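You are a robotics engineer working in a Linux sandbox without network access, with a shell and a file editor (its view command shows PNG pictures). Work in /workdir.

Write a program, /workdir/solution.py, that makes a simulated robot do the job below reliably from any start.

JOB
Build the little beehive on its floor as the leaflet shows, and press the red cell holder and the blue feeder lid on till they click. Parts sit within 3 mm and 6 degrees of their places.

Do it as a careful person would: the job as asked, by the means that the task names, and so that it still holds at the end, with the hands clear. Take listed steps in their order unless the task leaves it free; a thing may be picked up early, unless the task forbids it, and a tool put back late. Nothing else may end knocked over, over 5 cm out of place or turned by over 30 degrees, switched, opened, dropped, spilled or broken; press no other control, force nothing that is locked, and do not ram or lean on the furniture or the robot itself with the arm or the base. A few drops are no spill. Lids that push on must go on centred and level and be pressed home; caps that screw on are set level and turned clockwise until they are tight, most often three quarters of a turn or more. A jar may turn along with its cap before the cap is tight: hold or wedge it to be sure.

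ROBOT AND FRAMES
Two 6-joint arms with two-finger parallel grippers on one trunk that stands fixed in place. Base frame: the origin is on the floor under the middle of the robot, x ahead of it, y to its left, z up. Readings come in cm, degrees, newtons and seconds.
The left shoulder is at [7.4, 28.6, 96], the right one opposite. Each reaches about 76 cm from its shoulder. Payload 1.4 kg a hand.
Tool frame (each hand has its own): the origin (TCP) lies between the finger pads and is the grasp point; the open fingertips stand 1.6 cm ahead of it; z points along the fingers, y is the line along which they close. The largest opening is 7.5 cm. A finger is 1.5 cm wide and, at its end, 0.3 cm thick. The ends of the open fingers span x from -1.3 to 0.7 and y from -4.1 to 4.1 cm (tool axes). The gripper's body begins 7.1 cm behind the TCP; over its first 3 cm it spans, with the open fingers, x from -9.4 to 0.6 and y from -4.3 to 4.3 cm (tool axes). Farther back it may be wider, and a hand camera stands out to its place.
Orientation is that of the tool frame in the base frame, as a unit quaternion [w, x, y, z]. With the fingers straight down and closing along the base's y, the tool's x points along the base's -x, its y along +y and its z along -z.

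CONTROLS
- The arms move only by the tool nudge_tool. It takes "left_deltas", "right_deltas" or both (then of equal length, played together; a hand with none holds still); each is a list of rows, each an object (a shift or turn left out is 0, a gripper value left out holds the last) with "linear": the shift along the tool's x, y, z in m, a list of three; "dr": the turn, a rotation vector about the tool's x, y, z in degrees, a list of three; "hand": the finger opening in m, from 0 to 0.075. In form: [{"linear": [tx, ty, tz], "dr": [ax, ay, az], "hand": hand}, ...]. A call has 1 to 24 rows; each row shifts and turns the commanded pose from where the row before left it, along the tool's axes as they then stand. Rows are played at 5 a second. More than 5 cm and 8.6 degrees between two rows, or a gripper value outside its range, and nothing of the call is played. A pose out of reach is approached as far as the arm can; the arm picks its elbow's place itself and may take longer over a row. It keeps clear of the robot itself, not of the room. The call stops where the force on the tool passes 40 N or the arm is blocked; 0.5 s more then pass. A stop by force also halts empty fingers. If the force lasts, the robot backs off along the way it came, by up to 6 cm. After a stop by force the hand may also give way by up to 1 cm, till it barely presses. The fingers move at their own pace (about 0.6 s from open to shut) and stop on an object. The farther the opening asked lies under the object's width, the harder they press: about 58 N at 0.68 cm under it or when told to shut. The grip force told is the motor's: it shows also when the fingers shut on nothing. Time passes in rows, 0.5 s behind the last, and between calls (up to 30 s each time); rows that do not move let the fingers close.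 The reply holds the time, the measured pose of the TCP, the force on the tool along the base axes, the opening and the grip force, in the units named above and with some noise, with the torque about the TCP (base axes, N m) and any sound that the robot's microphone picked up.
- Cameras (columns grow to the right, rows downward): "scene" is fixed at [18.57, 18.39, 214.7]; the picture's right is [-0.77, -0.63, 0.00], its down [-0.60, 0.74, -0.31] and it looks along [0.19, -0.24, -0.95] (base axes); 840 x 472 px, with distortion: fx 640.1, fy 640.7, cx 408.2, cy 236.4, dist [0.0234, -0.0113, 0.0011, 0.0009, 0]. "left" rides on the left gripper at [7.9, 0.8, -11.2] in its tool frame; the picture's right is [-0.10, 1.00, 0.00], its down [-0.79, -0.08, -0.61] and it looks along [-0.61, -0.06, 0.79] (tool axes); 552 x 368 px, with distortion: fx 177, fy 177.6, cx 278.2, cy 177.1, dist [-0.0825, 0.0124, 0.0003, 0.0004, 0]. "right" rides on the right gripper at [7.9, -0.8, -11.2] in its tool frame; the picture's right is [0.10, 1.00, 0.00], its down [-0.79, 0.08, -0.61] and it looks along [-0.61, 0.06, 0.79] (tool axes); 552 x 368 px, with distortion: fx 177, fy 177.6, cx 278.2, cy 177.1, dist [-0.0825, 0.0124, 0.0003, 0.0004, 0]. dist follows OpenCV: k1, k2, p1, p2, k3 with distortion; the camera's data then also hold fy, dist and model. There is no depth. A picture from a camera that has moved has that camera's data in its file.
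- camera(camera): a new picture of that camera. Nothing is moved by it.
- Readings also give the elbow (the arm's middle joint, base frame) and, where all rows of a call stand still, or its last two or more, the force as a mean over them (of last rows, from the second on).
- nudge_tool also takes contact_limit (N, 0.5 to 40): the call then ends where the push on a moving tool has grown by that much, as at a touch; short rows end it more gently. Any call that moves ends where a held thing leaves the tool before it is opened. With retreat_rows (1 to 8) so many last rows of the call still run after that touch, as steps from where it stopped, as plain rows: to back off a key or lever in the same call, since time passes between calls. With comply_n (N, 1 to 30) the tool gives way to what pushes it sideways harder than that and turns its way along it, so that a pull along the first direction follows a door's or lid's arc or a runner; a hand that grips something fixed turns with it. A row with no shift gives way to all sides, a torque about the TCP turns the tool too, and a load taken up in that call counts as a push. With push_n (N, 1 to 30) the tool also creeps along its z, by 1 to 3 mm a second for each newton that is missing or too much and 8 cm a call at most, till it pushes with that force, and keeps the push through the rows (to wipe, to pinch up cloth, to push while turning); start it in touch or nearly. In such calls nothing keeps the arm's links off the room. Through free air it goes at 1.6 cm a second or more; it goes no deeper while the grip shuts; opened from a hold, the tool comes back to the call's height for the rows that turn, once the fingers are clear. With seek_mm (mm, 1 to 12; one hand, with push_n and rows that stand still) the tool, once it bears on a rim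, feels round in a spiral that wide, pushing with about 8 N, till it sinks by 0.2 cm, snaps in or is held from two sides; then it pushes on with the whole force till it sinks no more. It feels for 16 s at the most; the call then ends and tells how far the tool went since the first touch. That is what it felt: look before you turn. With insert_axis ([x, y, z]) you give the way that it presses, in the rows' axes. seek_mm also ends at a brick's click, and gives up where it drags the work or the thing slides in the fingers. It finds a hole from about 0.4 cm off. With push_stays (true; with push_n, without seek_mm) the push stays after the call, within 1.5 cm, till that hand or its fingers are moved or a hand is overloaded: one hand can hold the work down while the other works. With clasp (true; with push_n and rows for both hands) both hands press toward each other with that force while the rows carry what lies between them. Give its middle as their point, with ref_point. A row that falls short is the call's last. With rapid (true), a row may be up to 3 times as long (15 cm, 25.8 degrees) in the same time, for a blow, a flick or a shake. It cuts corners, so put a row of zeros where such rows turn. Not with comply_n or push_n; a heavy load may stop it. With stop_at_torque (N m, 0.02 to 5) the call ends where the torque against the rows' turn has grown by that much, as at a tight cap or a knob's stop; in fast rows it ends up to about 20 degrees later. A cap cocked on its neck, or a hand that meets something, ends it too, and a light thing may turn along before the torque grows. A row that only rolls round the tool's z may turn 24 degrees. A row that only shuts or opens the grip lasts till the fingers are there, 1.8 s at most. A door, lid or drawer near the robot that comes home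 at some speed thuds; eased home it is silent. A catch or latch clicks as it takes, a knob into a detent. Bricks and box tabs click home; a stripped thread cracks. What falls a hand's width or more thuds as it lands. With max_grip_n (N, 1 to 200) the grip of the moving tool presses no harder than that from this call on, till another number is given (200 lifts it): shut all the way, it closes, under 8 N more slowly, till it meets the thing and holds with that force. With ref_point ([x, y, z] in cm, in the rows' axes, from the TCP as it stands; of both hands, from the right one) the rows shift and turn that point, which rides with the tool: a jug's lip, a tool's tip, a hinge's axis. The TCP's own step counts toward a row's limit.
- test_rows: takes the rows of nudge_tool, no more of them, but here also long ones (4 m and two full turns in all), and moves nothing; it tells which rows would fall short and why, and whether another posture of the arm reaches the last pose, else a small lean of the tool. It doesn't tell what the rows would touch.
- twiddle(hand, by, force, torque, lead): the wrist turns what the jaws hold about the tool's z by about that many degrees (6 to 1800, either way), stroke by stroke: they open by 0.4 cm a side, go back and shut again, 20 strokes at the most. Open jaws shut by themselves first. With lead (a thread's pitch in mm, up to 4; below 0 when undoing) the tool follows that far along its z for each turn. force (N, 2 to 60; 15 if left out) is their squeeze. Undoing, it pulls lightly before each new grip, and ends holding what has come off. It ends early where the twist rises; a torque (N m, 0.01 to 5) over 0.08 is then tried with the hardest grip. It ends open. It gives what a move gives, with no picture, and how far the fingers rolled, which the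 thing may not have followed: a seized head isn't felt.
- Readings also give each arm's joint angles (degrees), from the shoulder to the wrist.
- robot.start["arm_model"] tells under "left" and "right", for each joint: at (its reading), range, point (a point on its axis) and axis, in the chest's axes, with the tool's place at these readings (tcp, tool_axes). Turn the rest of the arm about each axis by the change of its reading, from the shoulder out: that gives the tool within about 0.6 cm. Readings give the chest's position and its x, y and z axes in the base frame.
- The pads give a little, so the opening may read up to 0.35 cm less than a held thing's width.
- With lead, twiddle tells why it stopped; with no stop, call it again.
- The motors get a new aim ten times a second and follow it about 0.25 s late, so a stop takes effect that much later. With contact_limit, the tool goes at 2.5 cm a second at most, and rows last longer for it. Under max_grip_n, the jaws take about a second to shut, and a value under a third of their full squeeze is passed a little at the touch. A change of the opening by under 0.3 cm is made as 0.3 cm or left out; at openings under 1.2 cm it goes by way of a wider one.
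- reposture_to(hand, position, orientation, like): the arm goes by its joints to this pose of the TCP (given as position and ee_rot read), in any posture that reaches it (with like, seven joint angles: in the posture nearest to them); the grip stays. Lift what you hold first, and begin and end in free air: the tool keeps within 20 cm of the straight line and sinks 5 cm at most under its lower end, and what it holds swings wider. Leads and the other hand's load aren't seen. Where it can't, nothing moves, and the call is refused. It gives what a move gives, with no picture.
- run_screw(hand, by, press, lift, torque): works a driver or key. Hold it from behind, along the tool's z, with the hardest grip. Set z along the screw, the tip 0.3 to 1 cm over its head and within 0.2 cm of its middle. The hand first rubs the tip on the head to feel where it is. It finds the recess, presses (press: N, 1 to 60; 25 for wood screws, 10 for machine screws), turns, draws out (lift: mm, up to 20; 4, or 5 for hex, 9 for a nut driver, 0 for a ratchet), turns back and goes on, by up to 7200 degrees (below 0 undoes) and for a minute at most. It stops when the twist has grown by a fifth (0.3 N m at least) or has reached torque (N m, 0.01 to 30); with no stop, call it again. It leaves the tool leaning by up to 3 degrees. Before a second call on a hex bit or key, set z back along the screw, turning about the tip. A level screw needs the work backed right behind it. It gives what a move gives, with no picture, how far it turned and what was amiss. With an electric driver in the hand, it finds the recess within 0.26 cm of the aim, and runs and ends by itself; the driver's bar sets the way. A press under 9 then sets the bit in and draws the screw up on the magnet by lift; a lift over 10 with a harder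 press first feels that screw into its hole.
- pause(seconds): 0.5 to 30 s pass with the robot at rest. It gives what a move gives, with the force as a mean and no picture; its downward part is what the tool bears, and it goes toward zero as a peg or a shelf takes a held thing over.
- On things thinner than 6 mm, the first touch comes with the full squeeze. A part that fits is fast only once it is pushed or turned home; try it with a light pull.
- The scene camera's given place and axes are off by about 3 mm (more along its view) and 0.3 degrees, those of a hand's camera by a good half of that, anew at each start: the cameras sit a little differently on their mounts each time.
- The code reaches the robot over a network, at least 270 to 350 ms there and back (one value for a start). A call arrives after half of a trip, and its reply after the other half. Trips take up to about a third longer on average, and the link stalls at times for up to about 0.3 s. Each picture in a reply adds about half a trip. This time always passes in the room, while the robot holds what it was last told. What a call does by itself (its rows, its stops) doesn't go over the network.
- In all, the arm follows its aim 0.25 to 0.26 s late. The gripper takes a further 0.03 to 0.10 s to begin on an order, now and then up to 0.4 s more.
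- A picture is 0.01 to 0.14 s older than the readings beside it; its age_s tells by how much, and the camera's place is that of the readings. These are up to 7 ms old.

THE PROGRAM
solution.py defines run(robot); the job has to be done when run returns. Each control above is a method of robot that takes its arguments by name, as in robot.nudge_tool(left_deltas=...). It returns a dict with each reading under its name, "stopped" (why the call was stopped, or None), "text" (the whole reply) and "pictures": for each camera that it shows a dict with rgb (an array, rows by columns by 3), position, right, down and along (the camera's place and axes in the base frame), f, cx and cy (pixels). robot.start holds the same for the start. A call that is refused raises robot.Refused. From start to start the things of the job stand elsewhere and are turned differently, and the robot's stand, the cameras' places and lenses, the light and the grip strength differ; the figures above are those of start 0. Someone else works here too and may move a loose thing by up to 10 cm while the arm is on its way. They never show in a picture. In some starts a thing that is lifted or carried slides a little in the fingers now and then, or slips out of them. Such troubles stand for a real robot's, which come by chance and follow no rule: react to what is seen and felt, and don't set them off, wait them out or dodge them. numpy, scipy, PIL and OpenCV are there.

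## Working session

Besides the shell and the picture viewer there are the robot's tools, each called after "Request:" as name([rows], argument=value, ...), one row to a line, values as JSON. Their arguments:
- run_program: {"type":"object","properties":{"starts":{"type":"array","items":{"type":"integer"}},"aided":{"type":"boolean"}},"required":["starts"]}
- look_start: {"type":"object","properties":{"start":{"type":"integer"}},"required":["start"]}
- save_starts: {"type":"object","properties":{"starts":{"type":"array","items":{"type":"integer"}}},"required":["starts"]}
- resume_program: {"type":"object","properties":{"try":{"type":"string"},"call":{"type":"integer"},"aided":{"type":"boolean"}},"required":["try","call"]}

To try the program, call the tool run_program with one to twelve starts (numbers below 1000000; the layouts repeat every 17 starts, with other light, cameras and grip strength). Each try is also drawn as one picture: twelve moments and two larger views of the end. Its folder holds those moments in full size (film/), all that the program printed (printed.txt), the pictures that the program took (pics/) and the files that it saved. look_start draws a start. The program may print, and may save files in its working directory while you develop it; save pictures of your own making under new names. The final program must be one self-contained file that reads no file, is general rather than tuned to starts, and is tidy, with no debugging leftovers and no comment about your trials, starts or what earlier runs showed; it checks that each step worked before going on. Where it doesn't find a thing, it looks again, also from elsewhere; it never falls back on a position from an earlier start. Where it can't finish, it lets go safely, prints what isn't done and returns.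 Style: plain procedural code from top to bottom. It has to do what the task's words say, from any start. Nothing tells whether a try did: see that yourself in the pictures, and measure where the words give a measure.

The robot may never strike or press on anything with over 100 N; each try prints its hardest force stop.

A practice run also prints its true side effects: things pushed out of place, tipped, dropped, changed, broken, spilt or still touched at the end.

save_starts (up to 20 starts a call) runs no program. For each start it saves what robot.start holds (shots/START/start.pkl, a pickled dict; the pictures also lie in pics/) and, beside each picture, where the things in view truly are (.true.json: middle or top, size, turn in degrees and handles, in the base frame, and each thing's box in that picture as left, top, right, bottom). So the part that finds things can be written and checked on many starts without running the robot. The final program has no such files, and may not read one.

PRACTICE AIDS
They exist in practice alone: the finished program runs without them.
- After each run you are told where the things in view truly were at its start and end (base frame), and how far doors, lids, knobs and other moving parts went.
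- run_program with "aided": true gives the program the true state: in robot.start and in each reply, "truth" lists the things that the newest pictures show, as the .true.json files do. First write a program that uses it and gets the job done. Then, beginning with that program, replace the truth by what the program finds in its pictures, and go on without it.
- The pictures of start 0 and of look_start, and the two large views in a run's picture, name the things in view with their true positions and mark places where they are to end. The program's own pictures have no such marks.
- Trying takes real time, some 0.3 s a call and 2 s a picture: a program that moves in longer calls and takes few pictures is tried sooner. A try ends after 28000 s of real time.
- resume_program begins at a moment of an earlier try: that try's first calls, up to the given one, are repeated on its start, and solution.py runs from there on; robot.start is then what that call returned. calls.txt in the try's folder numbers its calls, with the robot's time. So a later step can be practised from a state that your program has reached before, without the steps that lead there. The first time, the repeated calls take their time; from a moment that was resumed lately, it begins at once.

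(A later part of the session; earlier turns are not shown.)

```bash
cd /workdir && cat src/d_world.py src/e_fit.py src/f_parts.py
```

```text
# -------------------------------------------------------------------------------------------------------------- world
# WORLD holds what the program believes: each body's pose, relative to its parent where it has one. A held part is a
# child of its hand, a part that is built in is a child of the part that carries it, and a thing that has yet to be
# found is a child of "nowhere".

WORLD = {"nowhere": {"parent": None, "pose": np.eye(4)}}
ARMS = {hand: {"error": np.zeros(9)} for hand in HANDS}
RANDOM = np.random.default_rng(0)


class Trouble(Exception):
    """A step has not worked."""


def where(name):
    body = WORLD[name]
    return body["pose"] if body["parent"] is None else where(body["parent"]) @ body["pose"]


def put(name, frame, parent=None):
    WORLD[name] = {"parent": parent, "pose": frame if parent is None else inverse(where(parent)) @ frame}


def forget(name):
    put(name, where(name), "nowhere")


def lineage(name):
    return [] if name is None else [name] + lineage(WORLD[name]["parent"])


def things():
    return [name for name in WORLD if name in SHAPES and "nowhere" not in lineage(name)]


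def loose_things():
    return [name for name in things() if WORLD[name]["parent"] is None and name != "floor"]


def true_tool(hand, joints):
    """Where the tool truly is at these readings. An arm's error is six joint angles and a shift."""
    error = ARMS[hand]["error"]
    return shifted(*error[6:]) @ tool_at(hand, joints + error[:6])


def joints_to_read(hand, tool):
    error = ARMS[hand]["error"]
    return joints_for(hand, shifted(*-error[6:]) @ tool) - error[:6]


def corners(x, y, z):
    return np.array(list(itertools.product(x, y, z)), float)


def make_hull(points):
    hull = ConvexHull(points)
    return {"corners": points[hull.vertices], "planes": np.unique(np.round(hull.equations, 4), axis=0),
            "faces": points[hull.simplices]}


# The hand in the tool's axes; a finger as it stands on the side of +y with the grip shut.
FINGER_NECK = corners((-2.6, 0.65), (0, 0.58), (-1.2,))
FINGER_HULLS = [make_hull(np.vstack([corners((-0.35, 0.65), (0, 0.2), (1.6,)), FINGER_NECK])),
                make_hull(np.vstack([FINGER_NECK, corners((-6.0, 0.65), (0, 2.3), (-5.4,)),
                                     corners((-7.5, 0.65), (0, 2.3), (-7.2,))]))]
PALM_HULLS = [make_hull(corners((-9.4, 0.65), (-4.3, 4.3), (-10.1, -6.4))),
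              make_hull(corners((-7.4, -1.4), (-3.0, 3.0), (-19.0, -10.1)))]
CAMERA_HULLS = [make_hull(corners((6.8, 10.2), (-2.2, 2.2), (-13.6, -10.0))),
                make_hull(corners((-1.4, 8.0), (-1.2, 1.2), (-14.5, -12.0)))]
LINK_HULLS = {1: make_hull(corners((-4.5, 4.5), (-5.0, 5.0), (-4.0, 31.0))),
              2: make_hull(corners((-9.5, -2.0), (-4.0, 4.0), (-4.0, 28.0))),
              3: make_hull(corners((-8.5, 3.5), (-3.5, 3.5), (-3.0, 10.5)))}


def robot_hulls(hand, with_camera=True):
    """The arm's convex pieces, each with its pose."""
    tool, half = where(hand), ARMS[hand]["opening"] / 2
    frames = joint_frames(hand, ARMS[hand]["joints"])
    pieces = [(hull, frames[index]) for index, hull in LINK_HULLS.items()]
    pieces += [(hull, tool) for hull in PALM_HULLS + (CAMERA_HULLS if with_camera else [])]
    return pieces + [(hull, tool @ np.diag([1, side, 1, 1]) @ shifted(y=half))
                     for hull in FINGER_HULLS for side in (-1, 1)]


def hull_hides(hull, eye, points, grown):
    normals, offsets = hull["planes"][:, :3], hull["planes"][:, 3] - grown
    rates = (points - eye) @ normals.T
    shares = -(normals @ eye + offsets) / np.where(np.abs(rates) < 1e-9, 1e-9, rates)
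    return np.where(rates < 0, shares, 0).max(axis=1) < np.minimum(np.where(rates >= 0, shares, 1).min(axis=1), 1)


def robot_hides(camera, points):
    eye = where(camera)[:3, 3]
    hidden = np.zeros(len(points), bool)
    for hand in HANDS:
        own = hand in lineage(camera)
        for hull, frame in robot_hulls(hand, with_camera=not own):
            hidden |= hull_hides(hull, into(frame, eye), into(frame, points), 0.15 if own else 0.4)
    return hidden


def things_hide(camera, points, names):
    eye = where(camera)[:3, 3]
    hidden = np.zeros(len(points), bool)
    for name in names:
        frame = where(name)
        hidden |= first_hit(SHAPES[name], into(frame, eye), into(frame, points), -0.02) < 1
    return hidden


# ------------------------------------------------------------------------------------- fitting the shapes to pictures

PROFILE_STEP = 0.5      # pixels between the samples across an edge
EDGE_NOISE = 1.0        # pixels


def make_view(camera, picture):
    image = np.ascontiguousarray(picture["rgb"][..., :3], np.float32)
    lens = (picture["f"], picture.get("fy", picture["f"]), picture["cx"], picture["cy"], *picture.get("dist", [0] * 5))
    return {"camera": camera + " camera", "image": image, "soft": cv2.GaussianBlur(image, (0, 0), 0.6), "lens": lens}


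def camera_pose(picture):
    axes = np.transpose([picture["right"], picture["down"], picture["along"]])
    return pose(picture["position"], Rotation.from_matrix(axes).as_matrix())


def project(view, points):
    """The pixels of points in the base frame, and whether they lie in the picture."""
    fx, fy, cx, cy, k1, k2, p1, p2, k3 = view["lens"]
    local = into(where(view["camera"]), points)
    depth = np.maximum(local[..., 2], 1e-3)
    x, y = np.clip(local[..., 0] / depth, -3, 3), np.clip(local[..., 1] / depth, -3, 3)
    square = x * x + y * y
    radial = 1 + square * (k1 + square * (k2 + square * k3))
    u = cx + fx * (x * radial + 2 * p1 * x * y + p2 * (square + 2 * x * x))
    v = cy + fy * (y * radial + 2 * p2 * x * y + p1 * (square + 2 * y * y))
    rows, columns = view["image"].shape[:2]
    inside = (local[..., 2] > 1) & (u > 2) & (u < columns - 3) & (v > 2) & (v < rows - 3)
    return np.stack([u, v], axis=-1), inside & (square < 1.5 * (cx ** 2 + cy ** 2) / fx ** 2)


def colours_at(image, pixels):
    """The picture's values at rows of pixels."""
    return cv2.remap(image, pixels.astype(np.float32), None, cv2.INTER_CUBIC, borderMode=cv2.BORDER_REPLICATE)


def visible_edges(view, names):
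    """The points on these bodies' edges that the view should show, each in its body's own frame."""
    eye = where(view["camera"])[:3, 3]
    edges = {}
    for name in names:
        frame = where(name)
        points, along = outline_of(OUTLINES[name], into(frame, eye))
        world = carried(frame, points)
        pixels, inside = project(view, world)
        run = length(project(view, world + along @ frame[:3, :3].T * 0.25)[0] - pixels)
        keep = np.flatnonzero(inside & (np.cumsum(np.minimum(run / 2, 1)) % 1 < run / 2))
        if name in SHAPES:
            keep = keep[~things_hide(view["camera"], world[keep], things())]
            keep = keep[~robot_hides(view["camera"], world[keep])]
        if len(keep):
            edges[name] = points[keep], along[keep]
    return edges


def measure_edges(view, edges, reach):
    """For each edge point: how its pixel moves across the edge, and the picture's edges within reach of it."""
    world = np.vstack([carried(where(name), points) for name, (points, _) in edges.items()])
    along = np.vstack([along @ where(name)[:3, :3].T for name, (_, along) in edges.items()])
    pixels = project(view, world)[0]
    motion = np.stack([project(view, world + 0.01 * axis)[0] - pixels for axis in np.eye(3)], axis=-1) / 0.01
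    tangent = unit(np.einsum("nij,nj->ni", motion, along))
    normal = tangent[:, ::-1] * (1, -1)
    offsets = np.arange(-reach - 1, reach + 1.1, PROFILE_STEP)
    across = pixels[:, None] + offsets[:, None] * normal[:, None]
    profile = sum(colours_at(view["soft"], across + shift * tangent[:, None]) for shift in (-1.2, 0, 1.2)) / 3
    slope = length(profile[:, 2:] - profile[:, :-2]) / (2 * PROFILE_STEP)
    before, middle, after = slope[:, :-2], slope[:, 1:-1], slope[:, 2:]
    contrast = middle / (length(profile[:, 2:-2]) + 50)
    quality = np.where((middle > before) & (middle >= after) & (contrast > 0.015), contrast / (contrast + 0.06), 0)
    exact = offsets[2:-2] + PROFILE_STEP * (after - before) / np.maximum(4 * middle - 2 * before - 2 * after, 1e-6)
    best = np.argsort(-quality, axis=1)[:, :max(3, int(reach * 0.6))]
    return {"camera": view["camera"], "world": world, "push": np.einsum("ni,nij->nj", normal, motion),
            "owner": np.concatenate([[name] * len(points) for name, (points, _) in edges.items()]),
            "offset": np.take_along_axis(exact, best, 1), "quality": np.take_along_axis(quality, best, 1)}


def edge_rates(found, name):
    """How far each edge point moves across its edge, in pixels, for each unit of a step of this body."""
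    frame = where(name)
    moved = [owner for owner in set(found["owner"]) if name in lineage(owner)]
    sign = np.isin(found["owner"], moved).astype(float) - (name in lineage(found["camera"]))
    push = found["push"] @ frame[:3, :3] * sign[:, None]
    return np.c_[push, np.radians(np.cross(into(frame, found["world"]), push))]


def nearest_edges(offset, quality, expected, gate):
    """For expected offsets, with any number of leading axes: the likeliest edge's offset and its weight."""
    weight = quality / (1 + ((offset - expected[..., None]) / gate) ** 2) ** 2
    best = weight.argmax(axis=-1)[..., None]
    return np.take_along_axis(offset + 0 * weight, best, -1)[..., 0], np.take_along_axis(weight, best, -1)[..., 0]


def lock_on(views, names, body, spread, tries=150):
    """Moves one body to the best of many local fits, begun at random within its spread."""
    edges = [(view, visible_edges(view, names)) for view in views]
    edges = [(view, seen) for view, seen in edges if seen]
    rates = [edge_rates(measure_edges(view, seen, 2), body) * spread for view, seen in edges]
    if not edges or np.count_nonzero(length(np.vstack(rates))) < 12:
        return
    rates = np.vstack(rates)
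    used = RANDOM.permutation(np.flatnonzero(length(rates)))[:400]
    reach = int(np.clip(2.5 * np.percentile(length(rates[used]), 80) + 3, 5, 30))
    found = [measure_edges(view, seen, reach) for view, seen in edges]
    offset, quality = (np.vstack([part[key] for part in found])[used] for key in ("offset", "quality"))
    rates = rates[used]
    grid = np.arange(-reach - 6, reach + 6.1, 0.25)
    squares = (rates[:, :, None] * rates[:, None]).reshape(-1, 36)
    steps = RANDOM.normal(size=(tries, 6)) * np.linspace(0, 1.4, tries)[:, None] ** 0.5
    for gate in (4.0, 2.5, 1.5):
        targets, weights = nearest_edges(offset, quality, grid[:, None] + 0 * offset[:, 0], gate)
        for _ in range(4):
            cells = np.clip(np.rint((steps @ rates.T - grid[0]) / 0.25), 0, len(grid) - 1).astype(int)
            target, weight = (np.take_along_axis(table, cells, 0) for table in (targets, weights))
            normal = (weight @ squares).reshape(-1, 6, 6) + np.eye(6) * gate ** 2
            steps = np.linalg.solve(normal, ((weight * target) @ rates)[..., None])[..., 0]
    best = np.argmax(weight.sum(axis=1) - (0.3 + len(used) / 300) * np.sum(steps ** 2, axis=1))
    WORLD[body]["pose"] = WORLD[body]["pose"] @ stepped(steps[best] * spread)


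def refine(views, names, spreads, expected):
    """Fits all bodies in spreads together, each held toward its expected pose. Returns for each name how many edge
    points should show and what share of them does."""
    bodies = list(spreads)
    scale = np.concatenate([spreads[body] for body in bodies])
    tally = {name: np.zeros(2) for name in names}
    for gates in ((2.0, 1.5, 1.2), (1.2, 1.0, 1.0, 1.0)):
        edges = [(view, visible_edges(view, names)) for view in views]
        found = [measure_edges(view, seen, 4) for view, seen in edges if seen]
        if not found:
            return {name: (0, 0.0) for name in names}
        rates = np.vstack([np.hstack([edge_rates(part, body) for body in bodies]) for part in found]) * scale
        offset, quality = (np.vstack([part[key] for part in found]) for key in ("offset", "quality"))
        strayed = np.concatenate([step_between(expected[body], WORLD[body]["pose"]) for body in bodies]) / scale
        step = np.zeros(len(scale))
        for gate in gates:
            target, weight = nearest_edges(offset, quality, rates @ step, gate)
            weighted = rates.T * weight / EDGE_NOISE ** 2
            step = np.linalg.solve(weighted @ rates + np.eye(len(scale)), weighted @ target - strayed)
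        for body, change in zip(bodies, (step * scale).reshape(-1, 6)):
            WORLD[body]["pose"] = WORLD[body]["pose"] @ stepped(change)
    owner = np.concatenate([part["owner"] for part in found])
    matched = ((np.abs(offset - (rates @ step)[:, None]) < 0.8) & (quality > 0)).any(axis=1)
    return {name: (np.sum(owner == name), matched[owner == name].sum() / max(1, np.sum(owner == name)))
            for name in names}


# -------------------------------------------------------------------------------------------------------------- parts
# The hive's x runs along its long side, and its entrance faces -y.

TABLE = 74.0
FRAMES = ["frame 1", "frame 2", "frame 3", "frame 4"]
SMALL = ["grille", "block", "holder", "dish", "cup", "lid"]
ORDER = ["grille", "block", "box", *FRAMES, "dummy", "crown", "holder", "dish", "cup", "lid", "roof"]

SHAPES = {
    "floor": make_shape(
        mirrored((7.7, 8.9, 5.3, 6.5, 0, 0.4), "xy") + mirrored((4.2, 8.9, -6.5, 6.5, 0.4, 0.8), "x")
        + mirrored((-4.2, 4.2, 2.7, 6.5, 0.4, 0.8), "y") + mirrored((4.95, 8.9, -6.5, 6.5, 0.8, 1.4), "x")
        + mirrored((-4.95, 4.95, 3.45, 6.5, 0.8, 1.4), "y") + mirrored((7.5, 8.9, -6.5, 6.5, 1.4, 3.0), "x")
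        + mirrored((3.55, 7.5, -6.5, -5.5, 1.4, 3.0), "x") + mirrored((6.75, 7.35, 4.75, 5.35, 1.4, 3.9), "xy")
        + mirrored((2.6, 3.4, -5.25, -5.0, 1.4, 1.7), "x") + mirrored((2.6, 3.4, -6.9, -6.65, 1.4, 1.7), "x")
        + [(-7.5, 7.5, 5.5, 6.5, 1.4, 3.0), (-5.5, 5.5, -9.5, -6.5, 1.0, 1.4)]),
    "grille": make_shape([(-4.8, 4.8, -3.3, 3.3, 0, 0.4), (-2, 2, -0.55, 0.55, 0.4, 1.6)]),
    "block": make_shape([(-3.4, 3.4, -0.6, 0.6, 0.7, 1.55)] + mirrored((1.07, 3.4, -0.6, 0.6, 0, 0.7), "x")),
    "box": make_shape(
        mirrored((7.5, 8.9, -6.5, 6.5, 0, 9), "x") + mirrored((-7.5, 7.5, 5.5, 6.5, 0, 8), "y")
        + mirrored((-7.5, 7.5, 6.1, 6.5, 8, 9), "y") + mirrored((0.9, 2.1, 5.5, 6.1, 8, 9), "xy")
        + mirrored((3.9, 5.1, 5.5, 6.1, 8, 9), "xy") + mirrored((6.9, 7.5, 5.5, 6.1, 8, 9), "xy"),
        [(x, 0, 0, 0.25, 9, 9.75) for x in (-8.2, 8.2)]),
    **dict.fromkeys(FRAMES, make_shape(
        [(-0.8, 0.8, -6, 6, 6.7, 7.6), (-0.6, 0.6, -4.4, 4.4, 0, 0.65), (-0.3, 0.3, -4.4, 4.4, 0.65, 6.7)]
        + mirrored((-0.6, 0.6, 4.4, 5, 0, 6.7), "y"))),
    "dummy": make_shape([(-0.8, 0.8, -6, 6, 6.7, 7.6), (-0.5, 0.5, -5, 5, 0, 6.7)]),
    "crown": make_shape([(-8.9, 8.9, -6.5, 6.5, 0, 0.8), (0.6, 1.9, -3.1, 3.1, 0.8, 2.4)],
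                        holes=[(-4.2, 0, 1.14, 0.8), (4.8, 0, 0.94, 0.8), (-8.2, 0, 0.35, 0.8), (8.2, 0, 0.35, 0.8)]),
    "holder": make_shape(tubes=[(0, 0, 0, 0.78, 0, 0.68), (0, 0, 0, 1.36, 0.68, 1.95)]),
    "dish": make_shape(tubes=[(0, 0, 0, 1.0, 0, 0.6), (0, 0, 0, 3.0, 0.6, 0.9), (0, 0, 2.67, 3.0, 0.9, 3.0),
                              (0, 0, 0, 0.65, 0.9, 2.3)]),
    "cup": make_shape(tubes=[(0, 0, 0, 1.22, 0, 1.87)]),
    "lid": make_shape(tubes=[(0, 0, 0, 2.6, 0, 0.4), (0, 0, 0, 2.97, 0.38, 0.67), (0, 0, 0, 0.85, 0.67, 1.8)]),
    "roof": make_shape([(-9.83, 9.83, -7.4, 7.4, 0.05, 6.0), (-10.02, 10.02, -7.58, 7.58, 6.0, 6.15),
                        (-4.38, 4.38, -0.99, 0.99, 6.15, 7.75)]),
    "stand": make_shape(
        [(-8.5, 8.5, -6.3, 6.3, 0, 0.6)] + mirrored((-8.5, 8.5, 5.4, 6.3, 0.6, 7.9), "y")
        + mirrored((1.1, 2.3, 5.4, 6.3, 7.9, 8.2), "xy") + mirrored((4.5, 5.7, 5.4, 6.3, 7.9, 8.2), "xy")
        + mirrored((7.9, 8.5, 5.4, 6.3, 7.9, 8.2), "xy")),
    "leaflet": make_shape([(-21, 21, 0, 14, 0, 0.1)], spacing=0.8),
    "sheet": make_shape([(-21, 21, 0, 29.7, 0, 0.2)], spacing=0.8)}
IN_STAND = {name: shifted(x, 0, 1.2) for name, x in zip(FRAMES + ["dummy"], (-6.8, -3.4, 3.4, 6.8, 0))}
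COMES_WITH = {"stand": IN_STAND, "leaflet": {"sheet": shifted(z=0.8) @ turned(x=59)}}


def finger_outline(opening):
    """Points along the edges at which a hand's camera sees its own fingers against the room."""
    knots = np.array([(-4.4, 0.09, -3.4), (-1.58, -0.05, 0.02), (-0.35, -0.03, 1.49), (0.65, 0.03, 1.6),
                      (0.65, 0.24, 1.6), (0.6, 0.75, -1.08), (0.72, 2.0, -4.39)]) + (0, opening / 2, 0)
    lines = [np.linspace(knots[i], knots[i + 1], 15) * (1, side, 1) for i in (0, 1, 2, 4, 5) for side in (-1, 1)]
    return {"points": np.vstack([(line[1:] + line[:-1]) / 2 for line in lines]), "tubes": [],
            "along": unit(np.vstack([np.diff(line, axis=0) for line in lines]))}


OUTLINES = {**SHAPES, **dict.fromkeys(HANDS, finger_outline(7.5))}


def make_rim(height, key=0.0, play=(0.09, 0.09), roomy=True):
    """An edge that a part can catch on, at a height above its seat. key: the height, in the part, of what has to fit.
    play: how far off it may be in x and y. roomy: whether there is room for a run-up above the edge."""
    return {"height": height, "key": key * UP, "play": np.array(play), "roomy": roomy}


def make_part(fold, weight, holds, carrier=None, seat=(0, 0, 0), rims=(make_rim(0),), lift=0.0, clicks=False):
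    """fold: in how many turns the part looks the same. weight: in newtons. holds: where the fingertips take it, as
    (x, y, z, heading, width). lift: from how high it has to come straight down."""
    grasps = [(tool_pose((x, y, z + 0.5 * abs(np.sin(np.radians(pitch)))), heading, pitch) @ shifted(-0.15, 0, -1.6),
               width, ((pitch - 10) / 20 if clicks else pitch / 55) ** 2 + 3 * (width > 6.5))
              for x, y, z, heading, width in holds for pitch in np.arange(-30, 61, 7.5)]
    return {"turns": np.array([turned(z=360 * i / fold) for i in range(fold)]), "round": fold > 2, "weight": weight,
            **{column: np.array(values) for column, values in zip(("grasps", "widths", "costs"), zip(*grasps))},
            "carrier": carrier, "seat": shifted(*seat), "rims": rims, "lift": max(lift, rims[0]["height"]),
            "clicks": clicks}


PARTS = {
    "floor": make_part(1, 2.0, [(x, -0.4, 1.75, heading, 1.4) for x in (-8.2, 8.2) for heading in (-90, 90)]
                       + [(0, 6, 1.75, heading, 1.0) for heading in (0, 180)]),
    "grille": make_part(2, 0.3, [(0, 0, 0.65, 0, 1.1)], "floor", (0, 0, 0.85), [make_rim(0.55)], 3.1),
    "block": make_part(2, 0.1, [(0, 0, 0.4, 0, 1.2), (0, 0, 0.4, 90, 6.8)], "floor", (0, -5.95, 1.4),
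                       [make_rim(1.6, play=(0.09, 0.13)), make_rim(0.4, play=(0.3, 0.09), roomy=False)]),
    "box": make_part(2, 2.6, [(side * 8.2, 0, 6.8, 90, 1.4) for side in (-1, 1)]
                     + [(0, side * 6, 6.3, 0, 1.0) for side in (-1, 1)], "floor", (0, 0, 3), [make_rim(0.9)]),
    **{name: make_part(2, 0.5, [(0, 0, 6.65, 90, 1.6)], "box", (x, 0, 1.3),
                       [make_rim(6.7, play=(0.35, 0.22), roomy=False), make_rim(1.0, key=6.7)], 8.3)
       for name, x in zip(FRAMES + ["dummy"], (-6, -3, 0, 3, 6))},
    "crown": make_part(1, 1.2, [(1.25, 0, 1.05, heading, 1.3) for heading in (-90, 90)], "box", (0, 0, 9.05),
                       [make_rim(0.75)]),
    "holder": make_part(24, 0.1, [(0, 0, 1.05, 0, 2.8)], "crown", (4.8, 0, 0.14), [make_rim(0.66)], 2.4, clicks=True),
    "dish": make_part(24, 0.3, [(0, 0, 1.3, 0, 6.0)], "crown", (-4.2, 0, 0.2), [make_rim(0.6)], 2.2),
    "cup": make_part(24, 0.1, [(0, 0, 0.7, 0, 2.5)], "dish", (0, 0, 0.85), [make_rim(1.45)], 2.1),
    "lid": make_part(24, 0.2, [(0, 0, 0.9, 0, 1.7)], "dish", (0, 0, 2.6), [make_rim(0.4)], clicks=True),
    "roof": make_part(2, 3.0, [(x, 0, 6.45, 0, 2.0) for x in (0.5, 2)], "crown", (0, 0, -0.65), [make_rim(1.45)], 5.3)}
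BUILT = []


def seat_in_hive(name):
    part = PARTS[name]
    return part["seat"] if part["carrier"] is None else seat_in_hive(part["carrier"]) @ part["seat"]


def seat_of(name):
    return where(PARTS[name]["carrier"]) @ PARTS[name]["seat"]
```

```bash
cd /workdir && cat src/g_find.py src/h_plan.py
```

```text
# ------------------------------------------------------------------------------------------------------ finding things
# A tint is (log red/green, log blue/green, log brightness), less that of the table. A colour runs from shade to light.

COLOURS = {"table": ((0.0, 0.0, -0.7), (0.0, 0.0, 0.2)), "grey": ((0.14, -0.16, -0.5), (0.11, -0.09, 0.5)),
           "pine": ((0.36, -0.56, 0.1), (0.17, -0.26, 0.38)), "brown": ((0.52, -0.95, -1.2), (0.33, -0.42, -0.1)),
           "dark": ((0.55, -0.6, -1.8), (0.36, -0.25, -0.4)), "yellow": ((0.33, -1.3, -0.8), (0.19, -0.6, 0.25)),
           "sage": ((0.03, -0.43, -1.0), (0.04, -0.3, 0.25)), "green": ((-0.66, -0.7, -1.1), (-0.3, -0.42, 0.0)),
           "red": ((1.05, -0.2, -0.7), (0.55, -0.08, 0.05)), "blue": ((-0.38, 0.26, -0.6), (-0.13, 0.11, 0.15))}
PAINT = {"floor": ["brown"], "grille": ["grey"], "block": ["yellow"], "box": ["sage"], "dummy": ["dark"],
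         "crown": ["pine"], "holder": ["red"], "dish": ["grey"], "cup": ["green"], "lid": ["blue"], "roof": ["grey"],
         "leaflet": ["grey"], "sheet": ["grey", "pine"], "stand": ["pine", "brown", "dark", "yellow"],
         **dict.fromkeys(FRAMES, ["pine", "yellow", "brown"])}
TABLE_TINT = {}
CELLS = corners(np.arange(10, 100), np.arange(-70, 70), (TABLE,))   # the table's plane, centimetre by centimetre
GROUND = {"bare": np.zeros(len(CELLS), bool), "seen": np.zeros(len(CELLS), bool)}


def tint_of(colours):
    logs = np.log(np.maximum(colours, 0) + 10)
    return np.stack([logs[..., 0] - logs[..., 1], logs[..., 2] - logs[..., 1], logs.mean(axis=-1)], axis=-1)


def values_at(image, pixels):
    rows, columns = image.shape[:2]
    return image[np.clip(np.rint(pixels[..., 1]).astype(int), 0, rows - 1),
                 np.clip(np.rint(pixels[..., 0]).astype(int), 0, columns - 1)]


def learn_table_tint(view):
    """Takes the commonest bluish tint in the middle of the work area as the table's."""
    points = corners(np.arange(35, 70), np.arange(-40, 40), (TABLE,))
    pixels, inside = project(view, points)
    tints = tint_of(values_at(view["soft"], pixels[inside & ~robot_hides(view["camera"], points)]))
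    blueness = tints[:, 1] - tints[:, 0]
    tint = np.median(tints[blueness >= np.percentile(blueness, 75)], axis=0)
    TABLE_TINT[view["camera"]] = np.median(tints[np.argsort(length((tints - tint)[:, :2]))[:len(tints) // 3]], axis=0)


def shares_of(view, colours):
    """For colours in a view: the share of each of COLOURS."""
    tints = (tint_of(colours) - TABLE_TINT[view["camera"]]).astype(np.float32)
    likely = []
    for ends in np.array(list(COLOURS.values()), np.float32):
        width = 0.035 + 0.1 * length(ends.mean(axis=0)[:2])
        scale = np.array([width, width, 0.3], np.float32)
        away, run = (tints - ends[0]) / scale, (ends[1] - ends[0]) / scale
        away -= np.clip(away @ run / (run @ run), 0, 1)[..., None] * run
        likely.append((1 + np.sum(away * away, axis=-1) / 6) ** -4.5 / width ** 1.5)
    return np.stack(likely, axis=-1) / (sum(likely) + 0.15)[..., None]


def colour_shares(view):
    if "shares" not in view:
        view["shares"] = shares_of(view, view["soft"])
    return view["shares"]


def map_ground(view):
    """Notes which cells the view shows, and where it shows the bare table."""
    pixels, inside = project(view, CELLS)
    seen = inside & ~robot_hides(view["camera"], CELLS) & ~things_hide(view["camera"], CELLS, things())
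    GROUND["seen"] |= seen
    GROUND["bare"] |= seen & (values_at(colour_shares(view), pixels)[:, 0] > 0.6)
    solid = cv2.morphologyEx(GROUND["bare"].reshape(90, -1).astype(np.uint8), cv2.MORPH_OPEN, np.ones((3, 3)))
    patches = cv2.connectedComponents(cv2.dilate(solid, np.ones((9, 9))))[1][solid > 0]
    GROUND["outline"] = ConvexHull(CELLS[solid.ravel() > 0][patches == np.bincount(patches).argmax(), :2]).equations


def off_table(points):
    """How far the points lie outside the part of the table that has been seen; below zero inside."""
    return np.max(points[..., :2] @ GROUND["outline"][:, :2].T + GROUND["outline"][:, 2], axis=-1)


def points_inside(shape):
    points = RANDOM.uniform(shape["low"], shape["high"], (3000, 3))
    return points[depth_outside(shape, points) < -0.05][:120]


SOLIDS = {name: points_inside(shape) for name, shape in SHAPES.items()}


def paint_of(name):
    return np.isin(list(COLOURS), PAINT[name]).astype(np.float32)


def family(name):
    return [other for other in things() if name in lineage(other)]


def top_samples(name):
    """Points on top of a thing and of what it carries, with their paints, and pairs of low and high points just beside
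    it. They are given in the base's axes, from the point on the table under its origin."""
    members = family(name)
    extent = np.vstack([carried(where(member), SHAPES[member]["points"]) for member in members])[:, :2]
    across, along = (np.arange(low - 1.5, high + 1.5, 0.25) for low, high in zip(extent.min(axis=0), extent.max(axis=0)))
    grid = corners(across, along, (TABLE,))
    sky = where(name)[:3, 3] + 5000 * UP
    hits = np.array([first_hit(SHAPES[member], into(where(member), sky), into(where(member), grid)) for member in members])
    height = np.maximum((sky[2] - TABLE) * (1 - hits.min(axis=0)), 0).astype(np.float32).reshape(len(across), -1)
    near, far = (cv2.dilate(height, cv2.getStructuringElement(cv2.MORPH_ELLIPSE, (size, size))) for size in (5, 7))
    core = RANDOM.permutation(np.flatnonzero(cv2.erode(height, np.ones((3, 3))) > 0))[:60]
    ring = RANDOM.permutation(np.flatnonzero(~binary_fill_holes(near) & (far > 0)))[:40]
    grid -= (*where(name)[:2, 3], TABLE)
    heights = height.ravel()[core] * (RANDOM.uniform(0.2, 1, len(core)) if name == "box" else 1)
    return (grid[core] + np.outer(heights, UP), np.array([paint_of(members[i]) for i in hits.argmin(axis=0)[core]]),
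            np.array([grid[ring], grid[ring] + np.outer(far.ravel()[ring], UP)]))


def open_pixels(view, names):
    """A map of where the picture shows neither the robot nor these things."""
    fx, fy, cx, cy, *distortion = view["lens"]
    rows, columns = view["image"].shape[:2]
    pixels = corners(np.arange(1.5, rows, 4), np.arange(1.5, columns, 4), (0,))[:, None, 1::-1].copy()
    rays = cv2.undistortPoints(pixels, np.array([[fx, 0, cx], [0, fy, cy], [0, 0, 1]]), np.array(distortion, float))
    eye = where(view["camera"])
    rays = np.c_[rays[:, 0], np.ones(len(rays))] @ eye[:3, :3].T
    points = eye[:3, 3] + rays * np.minimum((eye[2, 3] - TABLE) / np.maximum(-rays[:, 2], 1e-6), 400)[:, None]
    hidden = robot_hides(view["camera"], points) | things_hide(view["camera"], points, names)
    return ~cv2.resize(hidden.reshape(len(np.arange(1.5, rows, 4)), -1).astype(np.uint8), (columns, rows)).astype(bool)


def colour_match(view, shown, samples, places):
    """For each place (x, y, turn): how well the colours on and beside the thing fit, and what share of it shows."""
    core, paints, ring = samples
    points, count = np.vstack([core, *ring]), len(core)
    flat = (points[:, :2] @ (1, 1j)) * np.exp(1j * np.radians(places[:, 2:])) + places[:, :2] @ [[1], [1j]]
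    pixels, inside = project(view, np.dstack([flat.real, flat.imag, 0 * flat.real + points[:, 2] + TABLE]))
    seen, shares = inside & values_at(shown, pixels), values_at(colour_shares(view), pixels)
    on = np.sum(np.sum(shares[:, :count] * paints, axis=-1) * seen[:, :count], axis=1) / (seen[:, :count].sum(axis=1) + 1)
    beside = 0.7 * shares[:, count:] @ paints.mean(axis=0) + 0.3 * (1 - shares[:, count:, 0])
    beside = np.where(seen[:, count:], beside, 0.15).reshape(len(places), 2, -1)
    return on - beside.min(axis=1).mean(axis=1), seen[:, :count].mean(axis=1)


def joint_match(views, shown, samples, places):
    """The colour match over several views; what shows only a little counts for less."""
    match, share = np.transpose([colour_match(*pair, samples, places) for pair in zip(views, shown)], (1, 0, 2))
    return np.sum(match * share, axis=0) / np.maximum(share.sum(axis=0), 0.7)


def candidates(views, shown, name, samples):
    """The places (x, y, turn) on the table that the colours speak for, for a thing that lies as it does now."""
    size = length(SHAPES[name]["high"] - SHAPES[name]["low"])
    spacing = min(0.5 + size / 12, 2.5)
    span = 1 if is_round(name) else 180 if is_upright(name) and name not in ("floor", "crown", "stand") else 360
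    if name == "leaflet":
        places = corners(np.arange(50, 100, spacing), np.arange(-40, 25, spacing), (-100, -90, -80))
    else:
        places = corners(np.arange(12, 95, spacing), np.arange(-62, 56, spacing), np.arange(0, span, 22.5))
        places = places[off_table(places) < 3 - size / 5]
    few = samples[0][:16], samples[1][:16], samples[2][:, :6]
    places = places[np.argsort(-joint_match(views, shown, few, places))[:800]]
    for noise in (0.5, 0.4, 0.3, 0.2, 0.1):
        places = places[np.argsort(-joint_match(views, shown, samples, places))[:100]]
        steps = RANDOM.normal(size=(7, len(places), 3)) * (spacing, spacing, 110 * spacing / size) * noise
        places = np.vstack([places, *(places + steps)])
    scores = joint_match(views, shown, samples, places)
    chosen = []
    for place in places[np.argsort(-scores)[:np.sum(scores > max(0.1, 0.6 * scores.max()))]]:
        if len(chosen) < 3 and all(length((place - other)[:2]) > 2 or abs(wrapped(place[2] - other[2], span)) > 12
                                   for other in chosen):
            chosen.append(place)
    return chosen + [place + 180 * UP for place in chosen[:1] if span == 360]


def is_upright(name):
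    return tilt_of(where(name)) < 10


def is_round(name):
    return name in PARTS and PARTS[name]["round"] and is_upright(name)


def table_spread(name, shift, turn):
    """The spread of a thing that rests on the table."""
    if not is_upright(name):
        return np.array([shift] * 3 + [turn / 2] * 3)
    return np.array([shift, shift, 1e-3, 1e-3, 1e-3, 1e-3 if is_round(name) else turn])


def overall(fit, names=None):
    """The share of these bodies' edge points that a fit has matched."""
    counts, shares = np.transpose([fit[name] for name in names or fit])
    return counts @ shares / (counts.sum() + 4)


def search(views, name, rest, places=()):
    """Looks for a thing that lies as in the pose rest, at these places or all over the table. Returns a score and the
    best pose."""
    rest = shifted(*-rest[:2, 3]) @ rest
    put(name, rest)
    members, samples = family(name), top_samples(name)
    shown = [open_pixels(view, [other for other in things() if other not in members]) for view in views]
    best = 0.0, rest
    for x, y, turn in places or candidates(views, shown, name, samples):
        put(name, shifted(x, y) @ turned(z=turn) @ rest)
        for share in (1.0, 0.4):
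            lock_on(views, members, name, table_spread(name, 0.6 * share, 5 * share))
        fit = refine(views, members, {name: table_spread(name, 0.5, 4)}, {name: where(name)})
        place = np.array([[*where(name)[:2, 3], yaw_of(where(name) @ inverse(rest))]])
        score = joint_match(views, shown, samples, place)[0] * overall(fit)
        best = max(best, (score, where(name)), key=lambda pair: pair[0])
    return best


def aim_by_colour(view, hand):
    """Turns a hand about its camera till the known things and the bare table show in their colours."""
    loose = [name for name in things() if WORLD[name]["parent"] is None]
    samples = [top_samples(name) for name in loose]
    ground = CELLS[RANDOM.permutation(np.flatnonzero(GROUND["bare"] & (np.abs(CELLS[:, 1]) < 50)))[:400]]
    points = np.vstack([ground] + [core + (*where(name)[:2, 3], TABLE) for name, (core, _, _) in zip(loose, samples)])
    paints = np.vstack([np.tile(np.eye(len(COLOURS))[0], (len(ground), 1))] + [sample[1] for sample in samples])
    keep = ~things_hide(view["camera"], points + 0.1 * UP, things())
    eye, shown = where(view["camera"]), open_pixels(view, [])
    local, paints = into(eye, points[keep]), paints[keep]
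    turns = np.zeros((1, 3))
    for noise, count in ((3.5, 1500), (1.0, 30), (0.4, 30)):
        turns = (turns[:, None] + RANDOM.normal(size=(len(turns), count, 3)) * noise).reshape(-1, 3)
        pixels, inside = project(view, carried(eye, local @ Rotation.from_rotvec(turns, degrees=True).as_matrix()))
        match = np.sum(values_at(colour_shares(view), pixels) * paints, axis=-1)
        scores = np.where(inside & values_at(shown, pixels), match, 0.55).mean(axis=1)
        turns = turns[np.argsort(-scores)[:15]]
    put(hand, eye @ turned(*turns[0]) @ inverse(WORLD[view["camera"]]["pose"]))


# ----------------------------------------------------------------------------------------------------------- planning
# Choices are weighed by costs; BARRED or more means that it can't be done.

BARRED = 100.0
REGRASP = 14.0          # above this cost a part is set down and taken anew, where that is cheaper
REST = {"left": np.array([15.0, -32, 110, 78, 0, 0]), "right": np.array([-15.0, -32, 110, 78, 0, 0])}
MOST_INWARD = 72.0      # the swing at which an arm meets the trunk
SHUNNED = {hand: [] for hand in HANDS}      # postures in which a step has failed, each with its cost
TRUNK = make_shape([(-20, 14, -50, 50, 0, 97), (-20, 12, -14, 14, 97, 160)], spacing=20)


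def skin(hulls, spacing):
    """Points all over these convex pieces."""
    points = []
    for face in np.vstack([hull["faces"] for hull in hulls]):
        count = int(np.ceil(length(face - np.roll(face, 1, axis=0)).max() / spacing))
        points += [(i, j, count - i - j) @ face / count for i in range(count + 1) for j in range(count + 1 - i)]
    points = np.array(points)
    spread = np.unique(np.round(points / spacing), axis=0, return_index=True)[1]
    return np.vstack([points[spread]] + [hull["corners"] for hull in hulls])


FINGER_SKIN = np.vstack([skin(FINGER_HULLS[:1], 0.5), skin(FINGER_HULLS[1:], 1.2)])
PALM_SKIN = skin(PALM_HULLS + CAMERA_HULLS, 2.0)
ROUGH_SKINS = skin(FINGER_HULLS, 4.0), skin(PALM_HULLS + CAMERA_HULLS, 4.0)
HAND_CORNERS = np.vstack([PALM_HULLS[0]["corners"], CAMERA_HULLS[0]["corners"]])
LINK_SKINS = {index: skin([LINK_HULLS[index]], spacing) for index, spacing in ((2, 6.0), (3, 3.5))}
HAND_MARGINS = np.r_[np.tile(0.07 * (1.6 - FINGER_SKIN[:, 2]), 2), np.full(len(PALM_SKIN), 1.0)]


def hand_points(opening, finger=FINGER_SKIN, palm=PALM_SKIN):
    finger = finger + (0, opening / 2, 0)
    return np.vstack([finger, finger * (1, -1, 1), palm])


def outside_bounds(shape, points):
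    return length(np.maximum(np.maximum(shape["low"] - points, points - shape["high"]), 0))


def hand_room(tool, opening, names):
    """The least room, up to 1 cm, that the hand has beyond its margins."""
    points = carried(tool, hand_points(opening))
    room = min(1.0, np.min(points[:, 2] - HAND_MARGINS) - TABLE + 0.1)
    for name in names:
        local = into(where(name), points)
        near = outside_bounds(SHAPES[name], local) < HAND_MARGINS + room
< truncated lines 274-361 >
...ndex], "hand": hand, "opening": openings[keys[0]], "width": width,
                    "grasp": grasps[keys[0][2], index], "slant": slant}
        end, _, way, _ = key = next(key for key in keys if key not in openings)
        tool = tools[end][way, index]
        if end == 0:
            wide = min(width + 2.4 + slant / 15, 7.5)
            cost, openings[key] = min((crowding(hand, tool, opening, things()) + wide - opening, opening)
                                      for opening in np.maximum(wide - np.array([0, 0.8, 1.4]), width + 0.7))
        else:
            cost, openings[key] = crowding(hand, tool, width + 0.7, others_than(name)), None
        costs[end][side, way, index] += cost


def best_placing(name, goal):
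    """The cost and the tool's pose to put a held part at the goal, in the turn that suits the arm best."""
    hand, tools = holder_of(name), tool_for(name, goal @ PARTS[name]["turns"])
    costs = lifting_strain(hand, name, tools, True)
    costs += [crowding(hand, tool, ARMS[hand]["width"] + 0.7, others_than(name)) for tool in tools]
    return costs.min(), tools[costs.argmin()]


def plan_grasp(name, goal):
    """The hand, grasp and opening to take a part to the goal; askew only if no hand can take it squarely at all."""
    if name not in loose_things() or best_grasp(name, where(name)):
        return best_grasp(name, goal)
    skews = range(-45, 46, 15) if is_upright(name) and not PARTS[name]["round"] else [0]
    return best_grasp(name, goal, list(itertools.product(skews, (0, -7, 7, -14, 14))))


def moving_cost(name, goal):
    """The cost of bringing a part to the goal in one grasp, from the hand or from where it lies."""
    if holder_of(name):
        return best_placing(name, goal)[0]
    plan = plan_grasp(name, goal)
    return plan["cost"] if plan else BARRED


def seating_cost(name):
    """The cost of bringing a part to its seat in one square grasp."""
    if holder_of(name):
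        return best_placing(name, seat_of(name))[0]
    plan = best_grasp(name, seat_of(name))
    return plan["cost"] if plan else BARRED


def fetching_cost(name, spot, site):
    """The cost of taking a part from this spot to its seat, with the hive at that site built up to it."""
    if name not in ORDER:
        return 0
    now = dict(WORLD)
    put("floor", site)
    for earlier in ORDER[len(BUILT):ORDER.index(name)]:
        put(earlier, seat_of(earlier), PARTS[earlier]["carrier"])
    put(name, spot)
    cost = seating_cost(name)
    WORLD.update(now)
    return cost


def footprint(name, margin):
    low, high = SHAPES[name]["low"] - margin, SHAPES[name]["high"] + margin
    return corners(*(np.linspace(low[i], high[i], int((high[i] - low[i]) / 1.5) + 2) for i in (0, 1)), (0.5,))


def table_poses(xs, ys, turns):
    return np.array([shifted(x, y, TABLE) @ turned(z=turn) for x, y, turn in corners(xs, ys, turns)])


def spread_over(frames, points):
    return np.einsum("nij,mj->nmi", frames[:, :3, :3], points) + frames[:, None, :3, 3]


def gaps_to(name, frame, points):
    """How near each set of points comes to a thing at that pose."""
    return outside_bounds(SHAPES[name], into(frame, points)).min(axis=-1)


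def table_cost(points, room):
    """The cost of each set of points for lying off the table, or with less than this room from anything unknown."""
    known = GROUND["bare"].copy()
    for name in things():
        known |= outside_bounds(SHAPES[name], into(where(name), CELLS)) < 2.5 + SHAPES[name]["high"][2] / 3
    known = cv2.morphologyEx(known.reshape(90, -1).astype(np.uint8), cv2.MORPH_CLOSE, np.ones((2, 2)))
    clear = cv2.morphologyEx(known | (off_table(CELLS) > -1.5).reshape(90, -1), cv2.MORPH_CLOSE, np.ones((3, 3)))
    cells = (points[..., :2] - CELLS[0, :2])[..., ::-1]
    gaps = values_at(cv2.distanceTransform(clear, cv2.DIST_L2, 5), cells).min(axis=-1)
    free = (values_at(known, cells) & (off_table(points) < -0.5)).all(axis=-1)
    return BARRED * ~free + 15 * np.maximum(1 - gaps / room, 0) ** 2


def site_points(sites):
    """The table that the hive needs at these poses of its floor."""
    return spread_over(sites, np.vstack([footprint("floor", 0.3), footprint("roof", 0.3)]))


def unlike(frames, costs, shift, turn):
    """The indices of these poses by rising cost, leaving out what is barred and what is much like an earlier one."""
    costs, turns = costs.copy(), np.array([yaw_of(frame) for frame in frames])
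    while costs.size and costs.min() < BARRED:
        index = costs.argmin()
        costs[(length((frames - frames[index])[:, :2, 3]) < shift) & (abs(wrapped(turns - turns[index])) < turn)] = np.inf
        yield index


def building_cost(site, set_aside):
    """The cost of all grasps that it takes to build the hive at a site, with some small parts taken out of the way."""
    now = dict(WORLD)
    for name in set_aside:
        forget(name)
    cost = 0 if np.allclose(site, where("floor")) else moving_cost("floor", site)
    put("floor", site)
    for name in ORDER:
        if cost < BARRED:
            direct = seating_cost(name) if name in things() else BARRED
            put(name, seat_of(name), PARTS[name]["carrier"])
            regrasp = 2 if name in set_aside else 5 if name in SMALL else 12
            cost += direct if direct < REGRASP else min(direct, seating_cost(name) / 1.6 + regrasp)
    WORLD.update(now)
    return cost


def choose_site():
    """Where the hive is best built, and the small parts that lie in the way there."""
    sites = table_poses(np.arange(32, 60, 2), np.arange(-18, 15, 2), range(0, 360, 15))
    sites = np.vstack([where("floor")[None], sites])
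    points, costs, in_way = site_points(sites), np.r_[0, np.full(len(sites) - 1, 4.0)], {}
    for name in others_than("floor"):
        gaps = gaps_to(name, where(name), points)
        if name in SMALL:
            in_way[name] = gaps < 1.5
            costs += np.where(in_way[name], 2.5, 0.3 * np.maximum(4 - gaps, 0))
        elif WORLD[name]["parent"] is None:
            costs += np.where(gaps < 1, BARRED, 0.6 * np.maximum(4 - gaps, 0))
    costs[1:] += table_cost(points[1:], 8)
    costs[0] = min(costs[0], 10)
    rough, free = costs.copy(), np.flatnonzero(costs < BARRED)
    rough[free[1:]] += rough_cost("floor", sites[0], sites[free[1:]])
    for name in ("grille", "block", "box", FRAMES[0], FRAMES[2], "dummy", "crown", "lid", "roof"):
        seats = sites[free] @ seat_in_hive(name)
        at_seat = np.min([grasp_strain(hand, name, seats, True) for hand in HANDS], axis=(0, -1))
        direct = rough_cost(name, where(name), seats) if name in things() else at_seat
        rough[free] += np.minimum(direct, at_seat + 9) * (1.7 if name in IN_STAND else 1) / 1.5
    best = np.inf, 0
    for count, index in enumerate(itertools.islice(unlike(sites, rough, 5, 25), 30)):
        if count < 6 or best[0] > BARRED:
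            cost = costs[index] + building_cost(sites[index], [name for name in in_way if in_way[name][index]])
            best = min(best, (cost, index))
    return sites[best[1]], [name for name in in_way if in_way[name][best[1]]]


def choose_spot(name, site):
    """A free pose on the table, off the hive's site, that a part can be put at. Best is one from which it can be taken
    straight to its seat; else one that is unlike its present pose will do. None if there is no such pose."""
    part, hand = PARTS[name], holder_of(name)
    spots = table_poses(np.arange(22, 68, 2), np.arange(-46, 47, 2), np.arange(0, 360 / len(part["turns"]), 22.5))
    points = spread_over(spots, footprint(name, 0.3))
    gaps = np.min([gaps_to(other, where(other), points) for other in others_than(name)]
                  + [gaps_to(other, site, points) - 1 for other in ("floor", "roof")], axis=0)
    costs = table_cost(points, 16) + np.where(gaps > 1.5, 0.5 * np.maximum(7 - gaps, 0), BARRED)
    spots, costs = spots[costs < BARRED], costs[costs < BARRED]
    if hand:
        rough = lifting_strain(hand, name, tool_for(name, spots[:, None] @ part["turns"]), True).min(axis=1)
    else:
        away = length((spots - where(name))[:, :2, 3])
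        costs += 20 * (np.abs(spots - where(name))[:, :2, :2].max(axis=(1, 2)) * (not part["round"]) + away / 12 < 0.5)
        rough = np.minimum(rough_cost(name, where(name), spots), BARRED / 3 + away / 3)
    rough += np.minimum(rough_cost(name, spots, site @ seat_in_hive(name)), BARRED / 4)
    best = BARRED, None
    for count, index in enumerate(itertools.islice(unlike(spots, costs + rough, 3, 20), 60)):
        if count < 12 or best[0] > BARRED / 3:
            cost = costs[index] + moving_cost(name, spots[index])
            if cost < best[0]:
                cost += min(fetching_cost(name, spots[index], site), BARRED / 3)
                best = min(best, (cost, spots[index]), key=lambda pair: pair[0])
    return best[1]


def other_hand(hand):
    return HANDS[hand == "left"]


def held_by(hand):
    return [name for name in things() if hand in lineage(name)]


def hand_and_load(hand):
    """Points on a hand and on what it holds, in the tool's axes."""
    tool = inverse(where(hand))
    load = [carried(tool @ where(name), SHAPES[name]["points"][::1 + len(SHAPES[name]["points"]) // 90])
            for name in held_by(hand)]
    return np.vstack([hand_points(ARMS[hand]["opening"] if load else 7.5, *ROUGH_SKINS)] + load)


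def is_clear(hand):
    """Whether a hand and its load are well away from the table and the things on it."""
    points = carried(where(hand), hand_and_load(hand))
    gaps = [gaps_to(name, where(name), points) for name in things() if hand not in lineage(name)]
    return min(gaps + [points[:, 2].min() - TABLE]) > 2


def way_room(hand, postures, other_hulls):
    """For each posture: how near it comes to things, the trunk and the other arm, and how high it is above the table."""
    points = spread_over(np.array([true_tool(hand, joints) for joints in postures]), hand_and_load(hand))
    frames = np.array([joint_frames(hand, joints) for joints in postures])
    whole = np.hstack([points] + [spread_over(frames[:, index], part) for index, part in LINK_SKINS.items()])
    gaps = [gaps_to(name, where(name), whole) for name in things() if hand not in lineage(name)]
    gaps.append(depth_outside(TRUNK, whole.reshape(-1, 3)).reshape(len(postures), -1).min(axis=1))
    for hull, frame in other_hulls:
        gaps.append((into(frame, whole) @ hull["planes"][:, :3].T + hull["planes"][:, 3]).max(axis=2).min(axis=1) - 1.5)
    return np.min(gaps, axis=0), points[..., 2].min(axis=1) - TABLE


def way_cost(gaps, heights):
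    return np.maximum(3.5 - gaps, 0) ** 2 + 20 * (np.minimum(gaps, heights) < 0.5) + np.maximum(11 - heights, 0) / 5


def postures_along(hand, corners_of_way, shift, turn):
    """Postures along straight joint moves, no more than about a shift and a turn of the tool apart."""
    postures = []
    for first, second in zip(corners_of_way, corners_of_way[1:]):
        tools = [tool_at(hand, joints) for joints in np.linspace(first, second, 7)]
        steps = np.array([step_between(*pair) for pair in zip(tools, tools[1:])])
        count = 6 * max(length(steps[:, :3]).max() / shift, length(steps[:, 3:]).max() / turn)
        postures += list(np.linspace(first, second, max(1, int(np.ceil(count))) + 1)[1:])
    return postures


def plan_way(hand, goal):
    """The cost and the corners, in joint angles, of the clearest way from the arm's posture to the goal."""
    start, hulls = ARMS[hand]["joints"], robot_hulls(other_hand(hand))
    best = np.inf, None
    for first, second, drawn_in in sorted(itertools.product((0, 12, 28), (0, 12, 28), (0, 0.45)), key=sum):
        vias = [np.clip(end + rise * np.array([0, -1, 0, 1, 0, 0]), JOINT_LOW + 3, JOINT_HIGH - 3)
                for end, rise in ((start, first), (goal, second))]
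        vias[1:1] = [(1 - drawn_in) * (vias[0] + vias[1]) / 2 + drawn_in * REST[hand]] if drawn_in else []
        effort = (first + second + 60 * drawn_in) / 20
        if effort < best[0]:
            way = [start, *vias, goal]
            cost = effort + way_cost(*way_room(hand, postures_along(hand, way, 3, 12) + [goal], hulls)).sum()
            best = min(best, (cost, way), key=lambda pair: pair[0])
    return best


def assume(hand, joints):
    ARMS[hand]["joints"] = joints
    put(hand, true_tool(hand, joints))


def is_in_way(other, goal):
    """Whether the way of one arm to a posture would be clearer with the other arm parked."""
    hand, now = other_hand(other), ARMS[other]["joints"]
    cost = plan_way(hand, goal)[0]
    if cost < 1 or np.abs(now - REST[other]).max() < 5:
        return False
    assume(other, REST[other])
    cost -= plan_way(hand, goal)[0]
    assume(other, now)
    return cost > 1


def plan_watch(worker, name, drop):
    """The posture from which the other hand's camera best sees a part in the worker's hand come down by drop."""
    hand, now = other_hand(worker), {side: ARMS[side]["joints"] for side in HANDS}
    hulls, eye = robot_hulls(worker), where(hand + " camera")
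    assume(worker, joints_to_read(worker, shifted(z=-drop) @ where(worker)))
    hulls += robot_hulls(worker)
    low, high = np.maximum(SHAPES[name]["low"], (-99, -99, PARTS[name]["rims"][-1]["key"][2])), SHAPES[name]["high"]
    points = carried(where(name), corners(*np.linspace(low, np.minimum(high, (99, 99, low[2] + 2.5)), 4).T))
    target, best_range = points.mean(axis=0), 19 + 0.35 * length(high - low)
    options = corners(np.arange(-180, 180, 15), (25, 40, 55, 70), (-80, -40, 0, 40, 80))
    sights = np.tile([tool_pose(target, *option) for option in options], (4, 1, 1))
    ranges = np.repeat(best_range + np.array([0, 4, 9, 16]), len(options))
    tools = sights @ turned(y=6) @ shifted(*-WORLD[hand + " camera"]["pose"][:3, 3])
    tools[:, :3, 3] -= ranges[:, None] * sights[:, :3, 2]
    tools, ranges = np.vstack([tools, where(hand)[None]]), np.r_[ranges, length(target - eye[:3, 3])]
    lines = np.vstack([sights[:, :3, 2], unit(target - eye[:3, 3])])
    alike = lines @ unit(target - where(worker + " camera")[:3, 3])
    costs = strain(hand, tools) / 2 + np.abs(ranges - best_range) / 4 + 4 * alike ** 2 + 6 * (lines[:, 2] + 0.65) ** 2
    costs[-1] += -0.8 if lines[-1] @ eye[:3, 2] > 0.7 else BARRED
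    best = BARRED / 2, REST[hand]
    for index in np.argsort(costs)[:300]:
        if costs[index] < best[0]:
            joints = joints_to_read(hand, tools[index])
            gaps, heights = way_room(hand, [joints], hulls)
            if min(gaps[0], heights[0] - 2) > 3:
                assume(hand, joints)
                hidden = robot_hides(hand + " camera", points) | things_hide(hand + " camera", points, loose_things())
                cost = costs[index] + 8 * hidden.mean() + 3 * way_cost(gaps - 1, heights)[0]
                best = min(best, (cost, joints), key=lambda pair: pair[0])
    for side in HANDS:
        assume(side, now[side])
    return best[1]
```

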